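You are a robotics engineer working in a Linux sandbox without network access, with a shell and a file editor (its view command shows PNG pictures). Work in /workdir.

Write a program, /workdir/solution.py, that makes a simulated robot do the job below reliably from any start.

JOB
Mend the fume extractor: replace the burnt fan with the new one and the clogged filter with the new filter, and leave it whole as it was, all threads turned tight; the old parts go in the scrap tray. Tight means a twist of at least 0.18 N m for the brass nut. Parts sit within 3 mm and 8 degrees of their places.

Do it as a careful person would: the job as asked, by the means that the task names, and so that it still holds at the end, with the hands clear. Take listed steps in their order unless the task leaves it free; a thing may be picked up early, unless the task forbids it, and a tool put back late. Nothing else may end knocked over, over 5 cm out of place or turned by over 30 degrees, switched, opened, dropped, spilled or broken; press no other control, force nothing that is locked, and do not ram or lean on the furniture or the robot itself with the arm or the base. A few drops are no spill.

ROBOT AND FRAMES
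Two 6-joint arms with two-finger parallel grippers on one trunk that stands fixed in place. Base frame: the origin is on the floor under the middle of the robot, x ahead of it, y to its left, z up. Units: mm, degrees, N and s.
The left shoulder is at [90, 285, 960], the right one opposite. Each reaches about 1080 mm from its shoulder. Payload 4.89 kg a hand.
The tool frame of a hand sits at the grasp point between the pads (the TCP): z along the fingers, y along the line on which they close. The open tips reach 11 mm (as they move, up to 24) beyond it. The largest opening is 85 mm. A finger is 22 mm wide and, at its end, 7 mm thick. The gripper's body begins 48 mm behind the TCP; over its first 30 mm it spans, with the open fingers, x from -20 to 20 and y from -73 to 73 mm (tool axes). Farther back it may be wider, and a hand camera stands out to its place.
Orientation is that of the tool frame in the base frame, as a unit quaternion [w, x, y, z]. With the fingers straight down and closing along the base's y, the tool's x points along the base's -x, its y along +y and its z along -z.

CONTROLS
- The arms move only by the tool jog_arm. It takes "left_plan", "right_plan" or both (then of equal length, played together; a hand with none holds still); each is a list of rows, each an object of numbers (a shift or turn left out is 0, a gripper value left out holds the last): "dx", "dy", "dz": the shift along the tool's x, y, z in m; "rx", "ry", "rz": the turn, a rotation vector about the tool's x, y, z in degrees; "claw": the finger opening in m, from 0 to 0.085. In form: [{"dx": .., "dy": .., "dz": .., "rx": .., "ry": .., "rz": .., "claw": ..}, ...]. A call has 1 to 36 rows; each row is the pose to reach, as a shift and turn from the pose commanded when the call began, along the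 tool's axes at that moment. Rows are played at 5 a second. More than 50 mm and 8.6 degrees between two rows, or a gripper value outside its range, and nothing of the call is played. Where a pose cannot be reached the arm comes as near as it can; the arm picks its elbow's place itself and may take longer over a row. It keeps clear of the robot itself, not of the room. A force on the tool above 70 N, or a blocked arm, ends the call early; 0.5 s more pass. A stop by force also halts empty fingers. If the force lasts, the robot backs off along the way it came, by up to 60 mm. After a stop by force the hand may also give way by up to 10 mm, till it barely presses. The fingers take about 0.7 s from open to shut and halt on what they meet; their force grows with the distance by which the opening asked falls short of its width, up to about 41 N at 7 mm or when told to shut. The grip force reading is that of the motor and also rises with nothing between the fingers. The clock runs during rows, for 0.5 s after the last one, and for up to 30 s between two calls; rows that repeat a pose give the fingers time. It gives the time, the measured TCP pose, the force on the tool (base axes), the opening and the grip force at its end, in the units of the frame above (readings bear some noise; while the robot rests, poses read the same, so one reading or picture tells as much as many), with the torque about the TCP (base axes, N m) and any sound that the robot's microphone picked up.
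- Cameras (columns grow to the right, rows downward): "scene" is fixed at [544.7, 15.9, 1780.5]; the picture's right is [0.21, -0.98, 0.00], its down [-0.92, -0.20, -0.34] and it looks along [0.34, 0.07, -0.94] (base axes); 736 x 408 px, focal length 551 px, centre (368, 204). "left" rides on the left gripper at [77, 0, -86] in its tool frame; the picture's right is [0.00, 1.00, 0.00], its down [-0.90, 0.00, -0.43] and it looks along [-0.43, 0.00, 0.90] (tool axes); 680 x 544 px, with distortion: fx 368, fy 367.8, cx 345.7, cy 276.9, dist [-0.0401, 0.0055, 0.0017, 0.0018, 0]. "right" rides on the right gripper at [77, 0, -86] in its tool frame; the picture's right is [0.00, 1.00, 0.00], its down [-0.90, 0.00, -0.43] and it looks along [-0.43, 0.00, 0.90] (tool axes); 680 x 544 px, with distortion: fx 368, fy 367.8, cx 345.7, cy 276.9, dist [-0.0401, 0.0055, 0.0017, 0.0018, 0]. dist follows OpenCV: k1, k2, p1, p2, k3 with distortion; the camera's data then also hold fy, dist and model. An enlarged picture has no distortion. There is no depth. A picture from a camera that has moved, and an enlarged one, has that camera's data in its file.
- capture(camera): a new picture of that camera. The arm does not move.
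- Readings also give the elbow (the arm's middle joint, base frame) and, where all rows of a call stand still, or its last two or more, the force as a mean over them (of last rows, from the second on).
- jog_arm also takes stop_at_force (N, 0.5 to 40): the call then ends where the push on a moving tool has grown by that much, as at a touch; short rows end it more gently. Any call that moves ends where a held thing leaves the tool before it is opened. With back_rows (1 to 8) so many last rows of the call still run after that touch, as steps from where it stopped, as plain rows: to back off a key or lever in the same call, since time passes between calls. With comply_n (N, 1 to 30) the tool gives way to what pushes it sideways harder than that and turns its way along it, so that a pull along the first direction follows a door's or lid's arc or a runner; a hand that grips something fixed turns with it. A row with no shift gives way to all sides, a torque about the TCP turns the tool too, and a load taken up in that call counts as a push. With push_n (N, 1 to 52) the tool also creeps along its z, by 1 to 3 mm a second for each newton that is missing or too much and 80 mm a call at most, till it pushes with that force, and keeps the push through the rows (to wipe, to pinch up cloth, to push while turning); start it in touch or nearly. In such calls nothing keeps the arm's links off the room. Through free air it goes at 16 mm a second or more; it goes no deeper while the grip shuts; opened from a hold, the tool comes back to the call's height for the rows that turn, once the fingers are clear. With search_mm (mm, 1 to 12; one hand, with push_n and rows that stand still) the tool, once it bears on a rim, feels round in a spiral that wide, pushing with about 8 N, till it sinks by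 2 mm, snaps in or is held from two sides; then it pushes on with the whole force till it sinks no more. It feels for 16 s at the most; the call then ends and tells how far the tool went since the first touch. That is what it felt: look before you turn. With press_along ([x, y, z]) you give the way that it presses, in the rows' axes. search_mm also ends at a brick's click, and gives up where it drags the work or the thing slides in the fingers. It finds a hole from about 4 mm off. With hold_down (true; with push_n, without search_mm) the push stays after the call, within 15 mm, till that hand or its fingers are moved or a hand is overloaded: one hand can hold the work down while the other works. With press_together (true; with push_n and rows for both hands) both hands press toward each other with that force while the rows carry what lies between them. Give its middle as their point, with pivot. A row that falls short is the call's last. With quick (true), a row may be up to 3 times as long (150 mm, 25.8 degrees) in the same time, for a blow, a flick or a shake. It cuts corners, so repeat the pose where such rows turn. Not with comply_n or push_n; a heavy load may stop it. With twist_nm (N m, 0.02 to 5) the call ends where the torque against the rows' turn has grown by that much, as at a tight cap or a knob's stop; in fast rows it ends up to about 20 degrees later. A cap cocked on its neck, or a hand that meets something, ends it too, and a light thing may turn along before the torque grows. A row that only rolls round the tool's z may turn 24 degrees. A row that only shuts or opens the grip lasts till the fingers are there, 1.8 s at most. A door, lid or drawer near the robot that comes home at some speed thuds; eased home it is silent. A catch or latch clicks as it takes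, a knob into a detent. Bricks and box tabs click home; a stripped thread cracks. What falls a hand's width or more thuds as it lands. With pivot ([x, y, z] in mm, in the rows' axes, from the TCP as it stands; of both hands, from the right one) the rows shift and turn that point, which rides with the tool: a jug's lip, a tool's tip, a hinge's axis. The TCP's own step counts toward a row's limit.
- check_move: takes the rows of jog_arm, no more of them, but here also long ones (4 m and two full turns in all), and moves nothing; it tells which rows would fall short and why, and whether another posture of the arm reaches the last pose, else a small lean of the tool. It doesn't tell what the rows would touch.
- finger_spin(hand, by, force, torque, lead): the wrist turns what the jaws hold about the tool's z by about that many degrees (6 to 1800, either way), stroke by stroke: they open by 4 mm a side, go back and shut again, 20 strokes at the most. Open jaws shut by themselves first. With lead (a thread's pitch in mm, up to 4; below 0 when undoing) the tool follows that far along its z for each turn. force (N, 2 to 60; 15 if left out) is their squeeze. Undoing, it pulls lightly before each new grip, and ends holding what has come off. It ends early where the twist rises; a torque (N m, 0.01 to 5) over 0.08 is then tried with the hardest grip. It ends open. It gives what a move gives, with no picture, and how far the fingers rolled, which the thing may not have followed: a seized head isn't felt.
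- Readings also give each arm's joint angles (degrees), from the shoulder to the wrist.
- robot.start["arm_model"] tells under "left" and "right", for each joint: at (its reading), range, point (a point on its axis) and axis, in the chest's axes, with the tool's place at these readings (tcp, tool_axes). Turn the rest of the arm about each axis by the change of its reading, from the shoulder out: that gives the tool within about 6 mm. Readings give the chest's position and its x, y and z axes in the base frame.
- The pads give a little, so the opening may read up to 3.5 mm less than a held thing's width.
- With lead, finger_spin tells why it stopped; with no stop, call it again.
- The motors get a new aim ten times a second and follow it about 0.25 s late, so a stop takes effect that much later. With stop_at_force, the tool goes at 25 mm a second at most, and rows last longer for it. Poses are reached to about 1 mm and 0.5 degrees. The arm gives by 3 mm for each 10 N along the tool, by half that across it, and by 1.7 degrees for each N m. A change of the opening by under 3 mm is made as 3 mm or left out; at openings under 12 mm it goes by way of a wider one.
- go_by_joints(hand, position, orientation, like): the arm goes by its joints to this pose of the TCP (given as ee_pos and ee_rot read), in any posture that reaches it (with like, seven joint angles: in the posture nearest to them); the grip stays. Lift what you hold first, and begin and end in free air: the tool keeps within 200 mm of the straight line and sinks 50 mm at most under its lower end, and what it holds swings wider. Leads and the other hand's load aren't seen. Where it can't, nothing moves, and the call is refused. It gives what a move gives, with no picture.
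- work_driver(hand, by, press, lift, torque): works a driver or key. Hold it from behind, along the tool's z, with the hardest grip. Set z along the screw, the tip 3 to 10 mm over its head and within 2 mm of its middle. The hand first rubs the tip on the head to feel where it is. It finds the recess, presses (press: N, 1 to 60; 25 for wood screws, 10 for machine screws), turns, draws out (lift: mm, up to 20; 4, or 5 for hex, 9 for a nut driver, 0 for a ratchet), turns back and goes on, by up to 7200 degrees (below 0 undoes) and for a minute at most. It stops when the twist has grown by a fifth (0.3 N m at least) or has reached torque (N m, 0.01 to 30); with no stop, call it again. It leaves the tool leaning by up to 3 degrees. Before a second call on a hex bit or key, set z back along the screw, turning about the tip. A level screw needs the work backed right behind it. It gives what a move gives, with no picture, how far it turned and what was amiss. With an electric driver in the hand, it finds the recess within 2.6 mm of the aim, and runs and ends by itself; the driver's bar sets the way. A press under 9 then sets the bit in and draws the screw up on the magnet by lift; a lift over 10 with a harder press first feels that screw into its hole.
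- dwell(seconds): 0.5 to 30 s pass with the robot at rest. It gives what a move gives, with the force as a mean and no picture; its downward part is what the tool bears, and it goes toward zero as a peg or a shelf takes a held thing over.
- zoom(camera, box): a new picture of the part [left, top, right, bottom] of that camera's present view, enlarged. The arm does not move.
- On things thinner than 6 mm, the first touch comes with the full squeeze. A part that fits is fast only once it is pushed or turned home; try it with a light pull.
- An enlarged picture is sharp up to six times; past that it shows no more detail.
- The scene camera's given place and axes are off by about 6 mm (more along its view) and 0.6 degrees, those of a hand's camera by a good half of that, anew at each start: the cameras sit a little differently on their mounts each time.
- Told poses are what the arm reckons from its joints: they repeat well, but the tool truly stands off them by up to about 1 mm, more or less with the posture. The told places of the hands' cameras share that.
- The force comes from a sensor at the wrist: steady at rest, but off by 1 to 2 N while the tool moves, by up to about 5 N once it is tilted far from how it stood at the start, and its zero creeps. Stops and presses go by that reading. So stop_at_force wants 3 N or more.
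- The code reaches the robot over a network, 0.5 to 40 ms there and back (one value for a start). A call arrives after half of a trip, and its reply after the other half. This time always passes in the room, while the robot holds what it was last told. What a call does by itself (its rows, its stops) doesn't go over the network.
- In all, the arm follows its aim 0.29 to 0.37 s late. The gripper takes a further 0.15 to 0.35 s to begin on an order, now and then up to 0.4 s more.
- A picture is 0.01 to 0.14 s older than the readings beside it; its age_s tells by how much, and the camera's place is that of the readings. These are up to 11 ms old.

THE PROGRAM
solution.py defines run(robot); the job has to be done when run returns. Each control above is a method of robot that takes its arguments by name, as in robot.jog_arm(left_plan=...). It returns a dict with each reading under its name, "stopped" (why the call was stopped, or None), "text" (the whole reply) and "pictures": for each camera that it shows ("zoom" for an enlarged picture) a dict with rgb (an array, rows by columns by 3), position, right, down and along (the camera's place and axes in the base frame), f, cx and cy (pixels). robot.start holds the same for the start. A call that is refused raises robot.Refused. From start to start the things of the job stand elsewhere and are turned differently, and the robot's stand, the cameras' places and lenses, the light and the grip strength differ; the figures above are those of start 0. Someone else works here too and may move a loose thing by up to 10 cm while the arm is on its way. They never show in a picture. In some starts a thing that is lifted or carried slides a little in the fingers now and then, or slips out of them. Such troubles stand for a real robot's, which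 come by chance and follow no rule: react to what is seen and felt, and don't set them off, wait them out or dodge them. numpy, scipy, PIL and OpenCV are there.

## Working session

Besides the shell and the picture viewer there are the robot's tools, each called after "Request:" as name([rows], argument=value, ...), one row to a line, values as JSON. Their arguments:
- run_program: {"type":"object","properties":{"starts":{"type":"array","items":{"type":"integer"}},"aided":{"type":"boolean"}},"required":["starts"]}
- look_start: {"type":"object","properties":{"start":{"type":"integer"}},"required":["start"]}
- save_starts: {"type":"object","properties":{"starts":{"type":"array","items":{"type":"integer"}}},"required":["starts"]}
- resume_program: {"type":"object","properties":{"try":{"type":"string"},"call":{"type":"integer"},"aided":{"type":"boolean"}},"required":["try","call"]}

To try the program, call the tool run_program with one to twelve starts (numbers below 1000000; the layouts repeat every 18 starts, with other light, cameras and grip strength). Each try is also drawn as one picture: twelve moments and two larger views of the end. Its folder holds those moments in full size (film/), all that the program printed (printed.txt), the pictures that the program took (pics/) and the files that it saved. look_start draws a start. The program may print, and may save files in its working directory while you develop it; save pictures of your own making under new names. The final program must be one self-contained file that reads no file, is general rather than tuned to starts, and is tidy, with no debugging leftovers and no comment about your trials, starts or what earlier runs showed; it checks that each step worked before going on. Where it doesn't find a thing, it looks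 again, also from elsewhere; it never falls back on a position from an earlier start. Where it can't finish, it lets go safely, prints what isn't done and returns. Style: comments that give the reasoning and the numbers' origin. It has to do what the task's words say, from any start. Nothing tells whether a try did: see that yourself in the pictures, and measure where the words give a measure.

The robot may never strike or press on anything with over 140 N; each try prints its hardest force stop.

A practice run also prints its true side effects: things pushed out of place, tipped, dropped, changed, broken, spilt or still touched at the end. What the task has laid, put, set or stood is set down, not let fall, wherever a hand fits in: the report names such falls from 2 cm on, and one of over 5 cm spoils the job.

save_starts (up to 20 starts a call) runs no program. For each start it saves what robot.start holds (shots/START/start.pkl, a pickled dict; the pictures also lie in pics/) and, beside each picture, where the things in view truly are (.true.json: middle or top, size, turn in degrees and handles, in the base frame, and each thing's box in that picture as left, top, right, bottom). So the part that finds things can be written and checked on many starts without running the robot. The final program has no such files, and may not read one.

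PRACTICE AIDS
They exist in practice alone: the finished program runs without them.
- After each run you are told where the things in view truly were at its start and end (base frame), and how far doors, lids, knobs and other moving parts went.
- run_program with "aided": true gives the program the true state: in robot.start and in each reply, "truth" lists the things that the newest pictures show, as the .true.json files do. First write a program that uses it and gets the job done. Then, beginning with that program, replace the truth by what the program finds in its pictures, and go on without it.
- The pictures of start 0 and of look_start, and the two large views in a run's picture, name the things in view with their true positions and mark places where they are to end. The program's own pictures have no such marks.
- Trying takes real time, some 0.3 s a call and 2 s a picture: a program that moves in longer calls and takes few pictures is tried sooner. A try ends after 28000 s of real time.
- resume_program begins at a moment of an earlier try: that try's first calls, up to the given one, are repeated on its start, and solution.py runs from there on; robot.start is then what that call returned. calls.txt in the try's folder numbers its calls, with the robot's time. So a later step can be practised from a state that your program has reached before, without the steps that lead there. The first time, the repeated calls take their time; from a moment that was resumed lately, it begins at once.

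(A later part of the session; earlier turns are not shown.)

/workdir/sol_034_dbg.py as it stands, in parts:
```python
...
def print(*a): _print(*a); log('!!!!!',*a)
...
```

Request:
run_program(starts=[121,126,127,132,134,135,136,137,138,141,142,143])

```text
start 121: the program ran to its end; ended at 1585 s after 468 calls; force stops 0; side effects: none; picture: runs/036_start121/film.png
truly, at the start (base frame, mm): new fan middle [552.0, 236.0, 772.0], turned -43.0 degrees; fan duct middle [667.0, 100.0, 825.0], turned -90.0 degrees; new filter middle [676.0, 280.0, 770.0], turned -29.0 degrees; intake grille middle [667.0, 100.0, 853.0], turned -90.0 degrees; brass nut middle [667.0, 145.0, 866.0], turned -90.0 degrees; brass nut middle [667.0, 55.0, 866.0], turned -90.0 degrees; burnt fan middle [667.0, 100.0, 808.0], turned -90.0 degrees; clogged filter middle [667.0, 100.0, 840.0], turned -90.0 degrees; scrap top [687.0, -170.0, 766.0], turned -90.0 degrees; rechargeable battery middle [787.0, 351.0, 778.0], turned 21.0 degrees; scrap tray middle [687.0, -170.0, 774.0], turned -90.0 degrees; rechargeable battery middle [787.0, 315.0, 778.0], turned 58.0 degrees; blue press top middle [631.0, -393.0, 850.0], turned to 0.0 degrees (shut 0.0, open 20.0); circuit board middle [805.0, 495.0, 757.0], turned -90.0 degrees; gel bottle cap middle [631.0, -393.0, 836.0], turned 154.0 degrees; rechargeable battery middle [823.0, 351.0, 778.0], turned -90.0 degrees
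truly, at the end (base frame, mm): fan duct middle [666.0, 100.0, 825.0], turned -89.0 degrees; new filter middle [666.0, 100.0, 840.0], turned -89.0 degrees; intake grille middle [666.0, 100.0, 853.0], turned -89.0 degrees; brass nut middle [666.0, 145.0, 866.0], turned 13.0 degrees; brass nut middle [666.0, 55.0, 866.0], turned -144.0 degrees; burnt fan middle [685.0, -237.0, 776.0], turned -90.0 degrees; clogged filter middle [685.0, -134.0, 774.0], turned -90.0 degrees; scrap top [687.0, -170.0, 766.0], turned -90.0 degrees; blue press top middle [631.0, -393.0, 850.0], turned to 0.0 degrees (shut 0.0, open 20.0); gel bottle cap middle [631.0, -393.0, 836.0], turned 154.0 degrees; hand gel bottle middle [631.0, -393.0, 794.0], turned 154.0 degrees
truly, parts that move: blue press top turns from 0 (shut) to 20 (open) degrees: 0 at the start, 0 to 0 on the way, 0 at the end
Trying again: the new fan is not where it was.
The extractor is mended.

start 126: the program ran to its end; ended at 1647 s after 484 calls; force stops 0; side effects: none; picture: runs/036_start126/film.png
truly, at the start (base frame, mm): new fan middle [777.0, 346.0, 772.0], turned -139.0 degrees; fan duct middle [867.0, 50.0, 825.0], turned -90.0 degrees; new filter middle [899.0, 231.0, 770.0], turned -99.0 degrees; intake grille middle [867.0, 50.0, 853.0], turned -90.0 degrees; brass nut middle [867.0, 95.0, 866.0], turned -90.0 degrees; brass nut middle [867.0, 5.0, 866.0], turned -90.0 degrees; burnt fan middle [867.0, 50.0, 808.0], turned -90.0 degrees; clogged filter middle [867.0, 50.0, 840.0], turned -90.0 degrees; scrap top [887.0, -220.0, 766.0], turned -90.0 degrees; extractor case middle [867.0, 50.0, 816.0], turned -90.0 degrees; project board middle [832.0, 50.0, 756.0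], turned -90.0 degrees; rechargeable battery middle [987.0, 301.0, 778.0], turned 21.0 degrees; rechargeable battery middle [987.0, 265.0, 778.0], turned 58.0 degrees; rechargeable battery middle [987.0, 229.0, 778.0], turned 95.0 degrees; blue press top middle [831.0, -443.0, 850.0], turned to 0.0 degrees (shut 0.0, open 20.0)
truly, at the end (base frame, mm): new fan middle [867.0, 50.0, 808.0], turned -180.0 degrees; fan duct middle [867.0, 49.0, 825.0], turned -89.0 degrees; new filter middle [868.0, 50.0, 840.0], turned -89.0 degrees; intake grille middle [867.0, 49.0, 853.0], turned -89.0 degrees; brass nut middle [867.0, 95.0, 866.0], turned -134.0 degrees; brass nut middle [868.0, 5.0, 866.0], turned 23.0 degrees; burnt fan middle [887.0, -154.0, 776.0], turned -90.0 degrees; clogged filter middle [888.0, -255.0, 774.0], turned -90.0 degrees; scrap top [887.0, -220.0, 766.0], turned -90.0 degrees; blue press top middle [831.0, -443.0, 850.0], turned to 0.0 degrees (shut 0.0, open 20.0); gel bottle cap middle [831.0, -443.0, 836.0], turned 154.0 degrees
truly, parts that move: blue press top turns from 0 (shut) to 20 (open) degrees: 0 at the start, 0 to 0 on the way, 0 at the end
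The extractor is mended.

start 127: the program ran to its end; ended at 1560 s after 471 calls; force stops 0; side effects: none; picture: runs/036_start127/film.png
truly, at the start (base frame, mm): new fan middle [706.0, 200.0, 772.0], turned -132.0 degrees; fan duct middle [817.0, -50.0, 825.0], turned -90.0 degrees; new filter middle [827.0, 155.0, 770.0], turned 122.0 degrees; intake grille middle [817.0, -50.0, 853.0], turned -90.0 degrees; brass nut middle [817.0, -5.0, 866.0], turned -90.0 degrees; brass nut middle [817.0, -95.0, 866.0], turned -90.0 degrees; burnt fan middle [817.0, -50.0, 808.0], turned -90.0 degrees; clogged filter middle [817.0, -50.0, 840.0], turned -90.0 degrees; scrap top [837.0, -320.0, 766.0], turned -90.0 degrees; blue press top middle [781.0, -543.0, 850.0], turned to 0.0 degrees (shut 0.0, open 20.0); scrap tray middle [837.0, -320.0, 774.0], turned -90.0 degrees; gel bottle cap middle [781.0, -543.0, 836.0], turned 154.0 degrees
truly, at the end (base frame, mm): new fan middle [817.0, -51.0, 808.0], turned -90.0 degrees; fan duct middle [817.0, -51.0, 825.0], turned -90.0 degrees; new filter middle [817.0, -51.0, 840.0], turned 90.0 degrees; intake grille middle [817.0, -51.0, 853.0], turned -90.0 degrees; brass nut middle [817.0, -6.0, 866.0], turned 11.0 degrees; brass nut middle [817.0, -96.0, 866.0], turned -118.0 degrees; burnt fan middle [839.0, -387.0, 776.0], turned -90.0 degrees; clogged filter middle [837.0, -284.0, 774.0], turned -90.0 degrees; scrap top [837.0, -320.0, 766.0], turned -90.0 degrees; blue press top middle [781.0, -543.0, 850.0], turned to 0.0 degrees (shut 0.0, open 20.0); gel bottle cap middle [781.0, -543.0, 836.0], turned 154.0 degrees; hand gel bottle middle [781.0, -543.0, 794.0], turned 154.0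 degrees
truly, parts that move: blue press top turns from 0 (shut) to 20 (open) degrees: 0 at the start, 0 to 0 on the way, 0 at the end
Trying again: the grille is not where it was.
The extractor is mended.

start 132: the program ran to its end; ended at 1577 s after 474 calls; force stops 0; side effects: none; picture: runs/036_start132/film.png
truly, at the start (base frame, mm): new fan middle [551.0, -93.0, 772.0], turned 2.0 degrees; fan duct middle [667.0, -100.0, 825.0], turned -90.0 degrees; new filter middle [579.0, 83.0, 770.0], turned -97.0 degrees; intake grille middle [667.0, -100.0, 853.0], turned -90.0 degrees; brass nut middle [667.0, -55.0, 866.0], turned -90.0 degrees; brass nut middle [667.0, -145.0, 866.0], turned -90.0 degrees; burnt fan middle [667.0, -100.0, 808.0], turned -90.0 degrees; clogged filter middle [667.0, -100.0, 840.0], turned -90.0 degrees; scrap top [687.0, -370.0, 766.0], turned -90.0 degrees; rechargeable battery middle [787.0, 151.0, 778.0], turned 21.0 degrees; rechargeable battery middle [787.0, 115.0, 778.0], turned 58.0 degrees; rechargeable battery middle [787.0, 79.0, 778.0], turned 95.0 degrees; extractor case middle [667.0, -100.0, 816.0], turned -90.0 degrees; scrap tray middle [687.0, -370.0, 774.0], turned -90.0 degrees; project board middle [632.0, -100.0, 756.0], turned -90.0 degrees; rechargeable battery middle [823.0, 151.0, 778.0], turned -90.0 degrees
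truly, at the end (base frame, mm): new fan middle [666.0, -100.0, 808.0], turned 0.0 degrees; fan duct middle [666.0, -101.0, 825.0], turned -90.0 degrees; new filter middle [667.0, -100.0, 840.0], turned -90.0 degrees; intake grille middle [666.0, -100.0, 853.0], turned -90.0 degrees; brass nut middle [666.0, -55.0, 866.0], turned 34.0 degrees; brass nut middle [666.0, -145.0, 866.0], turned -115.0 degrees; burnt fan middle [688.0, -437.0, 776.0], turned -90.0 degrees; clogged filter middle [687.0, -334.0, 774.0], turned -90.0 degrees; scrap top [687.0, -370.0, 766.0], turned -90.0 degrees; blue press top middle [631.0, -593.0, 850.0], turned to 0.0 degrees (shut 0.0, open 20.0); gel bottle cap middle [631.0, -593.0, 836.0], turned 154.0 degrees; hand gel bottle middle [631.0, -593.0, 794.0], turned 154.0 degrees; scrap tray middle [687.0, -370.0, 774.0], turned -90.0 degrees
truly, parts that move: blue press top turns from 0 (shut) to 20 (open) degrees: 0 at the start, 0 to 0 on the way, 0 at the end
The extractor is mended.

start 134: the program ran to its end; ended at 1582 s after 483 calls; force stops 0; side effects: none; picture: runs/036_start134/film.png
truly, at the start (base frame, mm): new fan middle [726.0, 160.0, 772.0], turned -17.0 degrees; fan duct middle [767.0, -50.0, 825.0], turned -90.0 degrees; new filter middle [652.0, -12.0, 770.0], turned -103.0 degrees; intake grille middle [767.0, -50.0, 853.0], turned -90.0 degrees; brass nut middle [767.0, -5.0, 866.0], turned -90.0 degrees; brass nut middle [767.0, -95.0, 866.0], turned -90.0 degrees; burnt fan middle [767.0, -50.0, 808.0], turned -90.0 degrees; clogged filter middle [767.0, -50.0, 840.0], turned -90.0 degrees; scrap top [787.0, -320.0, 766.0], turned -90.0 degrees; blue press top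 middle [731.0, -543.0, 850.0], turned to 0.0 degrees (shut 0.0, open 20.0); gel bottle cap middle [731.0, -543.0, 836.0], turned 154.0 degrees; hand gel bottle middle [731.0, -543.0, 794.0], turned 154.0 degrees; scrap tray middle [787.0, -320.0, 774.0], turned -90.0 degrees; project board middle [732.0, -50.0, 756.0], turned -90.0 degrees; extractor case middle [767.0, -50.0, 816.0], turned -90.0 degrees; rechargeable battery middle [887.0, 165.0, 778.0], turned 58.0 degrees
truly, at the end (base frame, mm): new fan middle [766.0, -51.0, 808.0], turned -1.0 degrees; fan duct middle [766.0, -51.0, 825.0], turned -91.0 degrees; new filter middle [766.0, -50.0, 840.0], turned -91.0 degrees; intake grille middle [766.0, -51.0, 853.0], turned -91.0 degrees; brass nut middle [767.0, -6.0, 866.0], turned -111.0 degrees; brass nut middle [766.0, -96.0, 866.0], turned -123.0 degrees; burnt fan middle [787.0, -254.0, 776.0], turned -90.0 degrees; clogged filter middle [788.0, -357.0, 774.0], turned -90.0 degrees; scrap top [787.0, -320.0, 766.0], turned -90.0 degrees; blue press top middle [731.0, -543.0, 850.0], turned to 0.0 degrees (shut 0.0, open 20.0); gel bottle cap middle [731.0, -543.0, 836.0], turned 154.0 degrees; hand gel bottle middle [731.0, -543.0, 794.0], turned 154.0 degrees
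truly, parts that move: blue press top turns from 0 (shut) to 20 (open) degrees: 0 at the start, 0 to 0 on the way, 0 at the end
Trying again: the duct slipped out of the fingers.
The extractor is mended.

start 135: the program ran to its end; ended at 1589 s after 475 calls; force stops 0; side effects: none; picture: runs/036_start135/film.png
truly, at the start (base frame, mm): new fan middle [922.0, 198.0, 769.0], turned -30.0 degrees; fan duct middle [817.0, 100.0, 825.0], turned -90.0 degrees; new filter middle [841.0, 425.0, 770.0], turned -114.0 degrees; intake grille middle [817.0, 100.0, 853.0], turned -90.0 degrees; brass nut middle [817.0, 145.0, 866.0], turned -90.0 degrees; brass nut middle [817.0, 55.0, 866.0], turned -90.0 degrees; burnt fan middle [817.0, 100.0, 808.0], turned -90.0 degrees; clogged filter middle [817.0, 100.0, 840.0], turned -90.0 degrees; scrap top [837.0, -170.0, 766.0], turned -90.0 degrees; scrap tray middle [837.0, -170.0, 774.0], turned -90.0 degrees; project board middle [782.0, 100.0, 756.0], turned -90.0 degrees; extractor case middle [817.0, 100.0, 816.0], turned -90.0 degrees; blue press top middle [781.0, -393.0, 850.0], turned to 0.0 degrees (shut 0.0, open 20.0); gel bottle cap middle [781.0, -393.0, 836.0], turned 154.0 degrees
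truly, at the end (base frame, mm): new fan middle [816.0, 100.0, 808.0], turned -89.0 degrees; fan duct middle [817.0, 100.0, 825.0], turned -90.0 degrees; new filter middle [817.0, 100.0, 840.0], turned -90.0 degrees; intake grille middle [816.0, 100.0, 853.0], turned -90.0 degrees; brass nut middle [816.0, 145.0, 866.0], turned 1.0 degrees; brass nut middle [816.0, 55.0, 866.0], turned -114.0 degrees; burnt fan middle [837.0, -103.0, 776.0], turned -90.0 degrees; clogged filter middle [837.0, -205.0, 774.0], turned -90.0 degrees; scrap top [837.0, -170.0, 766.0], turned -90.0 degrees; blue press top middle [781.0, -393.0, 850.0], turned to 0.0 degrees (shut 0.0, open 20.0); gel bottle cap middle [781.0, -393.0, 836.0], turned 154.0 degrees; hand gel bottle middle [781.0, -393.0, 794.0], turned 154.0 degrees
truly, parts that move: blue press top turns from 0 (shut) to 20 (open) degrees: 0 at the start, 0 to 0 on the way, 0 at the end; test button slides from 0 (shut) to 2 (open) mm: -0 at the start, -0 to -0 on the way, -0 at the end
The extractor is mended.

start 136: the program ran to its end; ended at 1621 s after 492 calls; force stops 0; side effects: none; picture: runs/036_start136/film.png
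truly, at the start (base frame, mm): new fan middle [732.0, 154.0, 772.0], turned -23.0 degrees; fan duct middle [867.0, 50.0, 825.0], turned -90.0 degrees; new filter middle [783.0, 350.0, 770.0], turned 122.0 degrees; intake grille middle [867.0, 50.0, 853.0], turned -90.0 degrees; brass nut middle [867.0, 95.0, 866.0], turned -90.0 degrees; brass nut middle [867.0, 5.0, 866.0], turned -90.0 degrees; burnt fan middle [867.0, 50.0, 808.0], turned -90.0 degrees; clogged filter middle [867.0, 50.0, 840.0], turned -90.0 degrees; scrap top [887.0, -220.0, 766.0], turned -90.0 degrees; gel bottle cap middle [831.0, -443.0, 836.0], turned 154.0 degrees; hand gel bottle middle [831.0, -443.0, 794.0], turned 154.0 degrees; scrap tray middle [887.0, -220.0, 774.0], turned -90.0 degrees
truly, at the end (base frame, mm): new fan middle [866.0, 50.0, 808.0], turned -90.0 degrees; fan duct middle [866.0, 50.0, 825.0], turned -90.0 degrees; new filter middle [867.0, 50.0, 840.0], turned 90.0 degrees; intake grille middle [866.0, 50.0, 853.0], turned -90.0 degrees; brass nut middle [866.0, 95.0, 866.0], turned 24.0 degrees; brass nut middle [866.0, 5.0, 866.0], turned 44.0 degrees; burnt fan middle [889.0, -287.0, 776.0], turned -89.0 degrees; clogged filter middle [886.0, -184.0, 774.0], turned -90.0 degrees; scrap top [887.0, -220.0, 766.0], turned -90.0 degrees; blue press top middle [831.0, -443.0, 850.0], turned to 0.0 degrees (shut 0.0, open 20.0); gel bottle cap middle [831.0, -443.0, 836.0], turned 154.0 degrees
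truly, parts that move: blue press top turns from 0 (shut) to 20 (open) degrees: 0 at the start, 0 to 0 on the way, 0 at the end
Trying again: the new filter is not where it was.
The extractor is mended.

start 137: the program ran to its end; ended at 1583 s after 476 calls; force stops 0; side effects: none; picture: runs/036_start137/film.png
truly, at the start (base frame, mm): new fan middle [817.0, 140.0, 772.0], turned 61.0 degrees; fan duct middle [817.0, -50.0, 825.0], turned -90.0 degrees; new filter middle [817.0, 261.0, 770.0], turned 90.0 degrees; intake grille middle [817.0, -50.0, 853.0], turned -90.0 degrees; brass nut middle [817.0, -5.0, 866.0], turned -90.0 degrees; brass nut middle [817.0, -95.0, 866.0], turned -90.0 degrees; burnt fan middle [817.0, -50.0, 808.0], turned -90.0 degrees; clogged filter middle [817.0, -50.0, 840.0], turned -90.0 degrees; scrap top [837.0, -320.0, 766.0], turned -90.0 degrees
truly, at the end (base frame, mm): new fan middle [816.0, -49.0, 808.0], turned 90.0 degrees; fan duct middle [816.0, -49.0, 825.0], turned -90.0 degrees; new filter middle [816.0, -49.0, 840.0], turned 90.0 degrees; intake grille middle [816.0, -49.0, 853.0], turned -90.0 degrees; brass nut middle [816.0, -4.0, 866.0], turned 36.0 degrees; brass nut middle [815.0, -94.0, 866.0], turned -25.0 degrees; burnt fan middle [838.0, -387.0, 776.0], turned -90.0 degrees; clogged filter middle [836.0, -284.0, 774.0], turned -90.0 degrees; scrap top [837.0, -320.0, 766.0], turned -90.0 degrees; blue press top middle [781.0, -543.0, 850.0], turned to 0.0 degrees (shut 0.0, open 20.0); gel bottle cap middle [781.0, -543.0, 836.0], turned 154.0 degrees; hand gel bottle middle [781.0, -543.0, 794.0], turned 154.0 degrees
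truly, parts that move: blue press top turns from 0 (shut) to 20 (open) degrees: 0 at the start, 0 to 0 on the way, 0 at the end
The extractor is mended.

start 138: the program ran to its end; ended at 1535 s after 476 calls; force stops 0; side effects: none; picture: runs/036_start138/film.png
truly, at the start (base frame, mm): new fan middle [866.0, -6.0, 771.0], turned -128.0 degrees; fan duct middle [767.0, -100.0, 825.0], turned -90.0 degrees; new filter middle [788.0, 181.0, 770.0], turned 101.0 degrees; intake grille middle [767.0, -100.0, 853.0], turned -90.0 degrees; brass nut middle [767.0, -55.0, 866.0], turned -90.0 degrees; brass nut middle [767.0, -145.0, 866.0], turned -90.0 degrees; burnt fan middle [767.0, -100.0, 808.0], turned -90.0 degrees; clogged filter middle [767.0, -100.0, 840.0], turned -90.0 degrees; scrap top [787.0, -370.0, 766.0], turned -90.0 degrees; blue press top middle [731.0, -593.0, 850.0], turned to 0.0 degrees (shut 0.0, open 20.0); gel bottle cap middle [731.0, -593.0, 836.0], turned 154.0 degrees; scrap tray middle [787.0, -370.0, 774.0], turned -90.0 degrees; hand gel bottle middle [731.0, -593.0, 794.0], turned 154.0 degrees; extractor case middle [767.0, -100.0, 816.0], turned -90.0 degrees; project board middle [732.0, -100.0, 756.0], turned -90.0 degrees
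truly, at the end (base frame, mm): new fan middle [766.0, -101.0, 808.0], turned -91.0 degrees; fan duct middle [766.0, -100.0, 825.0], turned -91.0 degrees; new filter middle [766.0, -100.0, 840.0], turned 89.0 degrees; intake grille middle [766.0, -100.0, 853.0], turned -91.0 degrees; brass nut middle [767.0, -55.0, 866.0], turned 11.0 degrees; brass nut middle [765.0, -145.0, 866.0], turned -146.0 degrees; burnt fan middle [786.0, -438.0, 776.0], turned -90.0 degrees; clogged filter middle [787.0, -335.0, 774.0], turned -90.0 degrees; scrap top [787.0, -370.0, 766.0], turned -90.0 degrees; blue press top middle [731.0, -593.0, 850.0], turned to 0.0 degrees (shut 0.0, open 20.0); gel bottle cap middle [731.0, -593.0, 836.0], turned 154.0 degrees; hand gel bottle middle [731.0, -593.0, 794.0], turned 154.0 degrees
truly, parts that move: blue press top turns from 0 (shut) to 20 (open) degrees: 0 at the start, 0 to 0 on the way, 0 at the end; test button slides from 0 (shut) to 2 (open) mm: -0 at the start, -0 to -0 on the way, -0 at the end
Trying again: the duct is not where it was.
The extractor is mended.

start 141: the program ran to its end; ended at 1618 s after 504 calls; force stops 0; side effects: none; picture: runs/036_start141/film.png
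truly, at the start (base frame, mm): new fan middle [696.0, 207.0, 772.0], turned 164.0 degrees; fan duct middle [817.0, -50.0, 825.0], turned -90.0 degrees; new filter middle [795.0, 269.0, 770.0], turned 90.0 degrees; intake grille middle [817.0, -50.0, 853.0], turned -90.0 degrees; brass nut middle [817.0, -5.0, 866.0], turned -90.0 degrees; brass nut middle [817.0, -95.0, 866.0], turned -90.0 degrees; clogged filter middle [817.0, -50.0, 840.0], turned -90.0 degrees; scrap top [837.0, -320.0, 766.0], turned -90.0 degrees; scrap tray middle [837.0, -320.0, 774.0], turned -90.0 degrees; project board middle [782.0, -50.0, 756.0], turned -90.0 degrees; extractor case middle [817.0, -50.0, 816.0], turned -90.0 degrees; blue press top middle [781.0, -543.0, 850.0], turned to 0.0 degrees (shut 0.0, open 20.0); gel bottle cap middle [781.0, -543.0, 836.0], turned 154.0 degrees; hand gel bottle middle [781.0, -543.0, 794.0], turned 154.0 degrees
truly, at the end (base frame, mm): new fan middle [818.0, -50.0, 808.0], turned 90.0 degrees; fan duct middle [818.0, -51.0, 825.0], turned -90.0 degrees; new filter middle [818.0, -50.0, 840.0], turned 90.0 degrees; intake grille middle [818.0, -50.0, 853.0], turned -90.0 degrees; brass nut middle [817.0, -5.0, 866.0], turned 47.0 degrees; brass nut middle [817.0, -95.0, 866.0], turned -28.0 degrees; burnt fan middle [838.0, -252.0, 776.0], turned -90.0 degrees; clogged filter middle [836.0, -357.0, 774.0], turned -90.0 degrees; scrap top [837.0, -320.0, 766.0], turned -90.0 degrees; blue press top middle [781.0, -543.0, 850.0], turned to 0.0 degrees (shut 0.0, open 20.0); gel bottle cap middle [781.0, -543.0, 836.0], turned 154.0 degrees; hand gel bottle middle [781.0, -543.0, 794.0], turned 154.0 degrees
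truly, parts that move: blue press top turns from 0 (shut) to 20 (open) degrees: 0 at the start, 0 to 0 on the way, 0 at the end
Trying again: the new fan slipped out of the fingers.
The extractor is mended.

start 142: the program ran to its end; ended at 1538 s after 472 calls; force stops 0; side effects: none; picture: runs/036_start142/film.png
truly, at the start (base frame, mm): new fan middle [669.0, 209.0, 772.0], turned 173.0 degrees; fan duct middle [717.0, -100.0, 825.0], turned -90.0 degrees; new filter middle [743.0, 46.0, 770.0], turned -3.0 degrees; intake grille middle [717.0, -100.0, 853.0], turned -90.0 degrees; brass nut middle [717.0, -55.0, 866.0], turned -90.0 degrees; brass nut middle [717.0, -145.0, 866.0], turned -90.0 degrees; burnt fan middle [717.0, -100.0, 808.0], turned -90.0 degrees; clogged filter middle [717.0, -100.0, 840.0], turned -90.0 degrees; scrap top [737.0, -370.0, 766.0], turned -90.0 degrees; blue press top middle [681.0, -593.0, 850.0], turned to 0.0 degrees (shut 0.0, open 20.0); gel bottle cap middle [681.0, -593.0, 836.0], turned 154.0 degrees; scrap tray middle [737.0, -370.0, 774.0], turned -90.0 degrees; hand gel bottle middle [681.0, -593.0, 794.0], turned 154.0 degrees; extractor case middle [717.0, -100.0, 816.0], turned -90.0 degrees; project board middle [682.0, -100.0, 756.0], turned -90.0 degrees
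truly, at the end (base frame, mm): new fan middle [717.0, -101.0, 808.0], turned 180.0 degrees; fan duct middle [718.0, -101.0, 825.0], turned -90.0 degrees; new filter middle [717.0, -101.0, 840.0], turned -90.0 degrees; intake grille middle [717.0, -101.0, 853.0], turned -90.0 degrees; brass nut middle [717.0, -56.0, 866.0], turned -109.0 degrees; brass nut middle [717.0, -146.0, 866.0], turned -114.0 degrees; burnt fan middle [736.0, -303.0, 776.0], turned -90.0 degrees; clogged filter middle [737.0, -407.0, 774.0], turned -90.0 degrees; scrap top [737.0, -370.0, 766.0], turned -90.0 degrees; blue press top middle [681.0, -593.0, 850.0], turned to 0.0 degrees (shut 0.0, open 20.0); gel bottle cap middle [681.0, -593.0, 836.0], turned 154.0 degrees; hand gel bottle middle [681.0, -593.0, 794.0], turned 154.0 degrees; scrap tray middle [737.0, -370.0, 774.0], turned -90.0 degrees
truly, parts that move: blue press top turns from 0 (shut) to 20 (open) degrees: 0 at the start, 0 to 0 on the way, 0 at the end
The extractor is mended.

start 143: the program ran to its end; ended at 1524 s after 464 calls; force stops 0; side effects: none; picture: runs/036_start143/film.png
truly, at the start (base frame, mm): new fan middle [681.0, 182.0, 772.0], turned -44.0 degrees; fan duct middle [667.0, 50.0, 825.0], turned -90.0 degrees; new filter middle [668.0, 306.0, 770.0], turned 76.0 degrees; intake grille middle [667.0, 50.0, 853.0], turned -90.0 degrees; brass nut middle [667.0, 95.0, 866.0], turned -90.0 degrees; brass nut middle [667.0, 5.0, 866.0], turned -90.0 degrees; burnt fan middle [667.0, 50.0, 808.0], turned -90.0 degrees; clogged filter middle [667.0, 50.0, 840.0], turned -90.0 degrees; scrap top [687.0, -220.0, 766.0], turned -90.0 degrees; blue press top middle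 [631.0, -443.0, 850.0], turned to 0.0 degrees (shut 0.0, open 20.0); scrap tray middle [687.0, -220.0, 774.0], turned -90.0 degrees; gel bottle cap middle [631.0, -443.0, 836.0], turned 154.0 degrees; rechargeable battery middle [787.0, 301.0, 778.0], turned 21.0 degrees; rechargeable battery middle [787.0, 265.0, 778.0], turned 58.0 degrees; rechargeable battery middle [787.0, 229.0, 778.0], turned 95.0 degrees; rechargeable battery middle [823.0, 301.0, 778.0], turned -90.0 degrees
truly, at the end (base frame, mm): new fan middle [667.0, 50.0, 808.0], turned -91.0 degrees; fan duct middle [667.0, 50.0, 825.0], turned -90.0 degrees; new filter middle [667.0, 51.0, 840.0], turned 90.0 degrees; intake grille middle [667.0, 50.0, 853.0], turned -90.0 degrees; brass nut middle [667.0, 95.0, 866.0], turned -29.0 degrees; brass nut middle [666.0, 5.0, 866.0], turned -136.0 degrees; burnt fan middle [688.0, -287.0, 776.0], turned -90.0 degrees; clogged filter middle [685.0, -184.0, 774.0], turned -90.0 degrees; scrap top [687.0, -220.0, 766.0], turned -90.0 degrees; blue press top middle [631.0, -443.0, 850.0], turned to 0.0 degrees (shut 0.0, open 20.0); gel bottle cap middle [631.0, -443.0, 836.0], turned 154.0 degrees; hand gel bottle middle [631.0, -443.0, 794.0], turned 154.0 degrees
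truly, parts that move: blue press top turns from 0 (shut) to 20 (open) degrees: 0 at the start, 0 to 0 on the way, 0 at the end
The extractor is mended.
```

View /workdir/runs/036_start121/film.png

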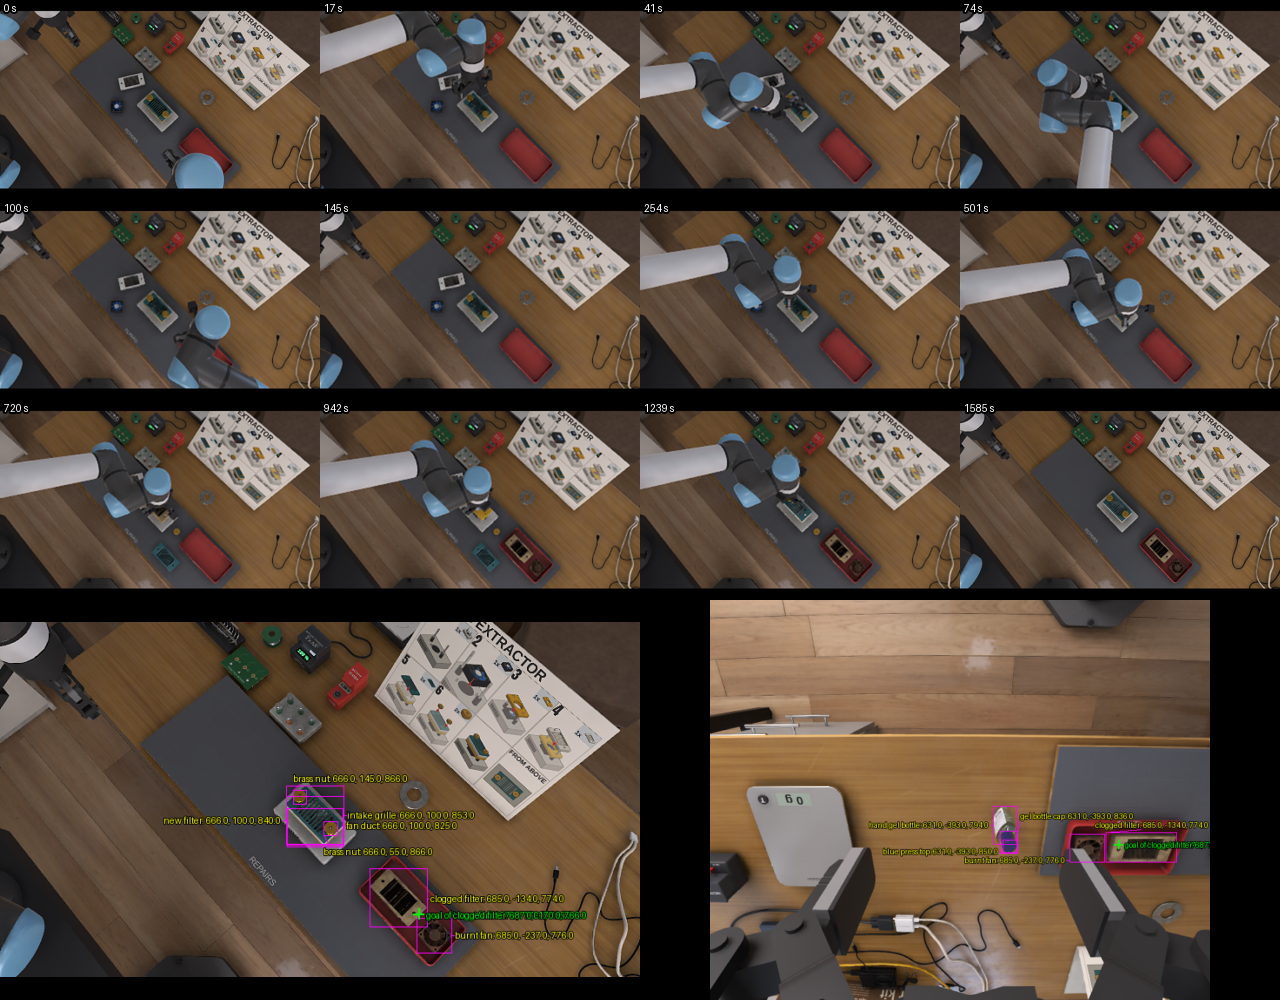

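```bash
cd /workdir && ls -la solution.py && wc -l solution.py && python3 -c "import ast;ast.parse(open('solution.py').read());print('ok')" && ls runs | tail -15 && ls runs/036_start121 && cat runs/036_start121/printed.txt | tail -40; grep -nE "open\(|pickle|np\.load|imread|truth|imwrite|\.save\(" solution.py | head
```

```text
-rw-r--r-- 1 agent agent 105110 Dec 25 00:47 solution.py
2047 solution.py
ok
035_start583
035_start706
035_start831
036_start121
036_start126
036_start127
036_start132
036_start134
036_start135
036_start136
036_start137
036_start138
036_start141
036_start142
036_start143
calls.txt
film
film.png
pics
printed.txt
solution.py
Trying again: the new fan is not where it was.
The extractor is mended.
```

```bash
cd /workdir && cmp solution.py runs/036_start121/solution.py && echo same; ls runs/036_start121/pics | grep -v json | wc -l; python3 - <<'E'
import glob,os
from PIL import Image, ImageDraw
fs=sorted(f for f in glob.glob('runs/036_start121/pics/*') if not f.endswith('.json'))
n=len(fs)
sel=fs[int(n*0.55):int(n*0.9)]
step=max(1,len(sel)//30)
sel=sel[::step][:30]
W,H=272,218
m=Image.new('RGB',(W*6,H*5))
for i,f in enumerate(sel):
    im=Image.open(f).convert('RGB').resize((W,H))
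    ImageDraw.Draw(im).text((3,3),os.path.basename(f),fill=(255,255,0))
    m.paste(im,((i%6)*W,(i//6)*H))
m.save('/tmp/check121.png')
print(n,len(sel))
E
```

```text
same
132
132 30
```

View /tmp/check121.png

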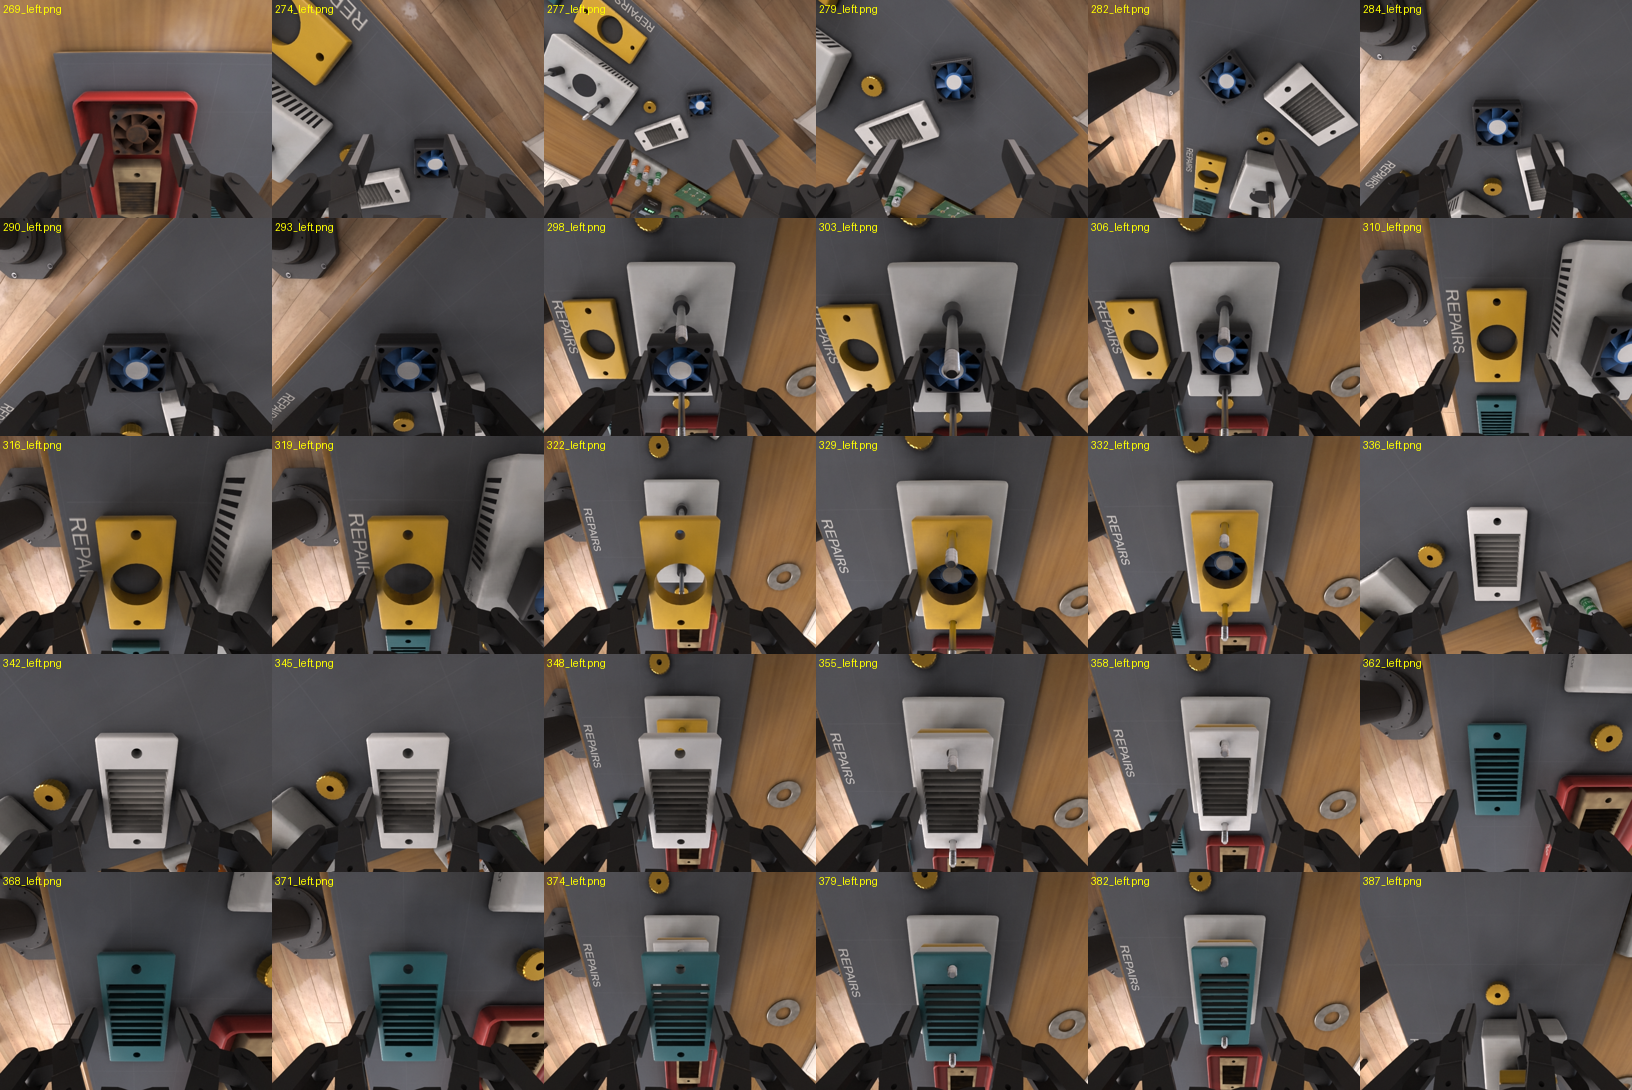

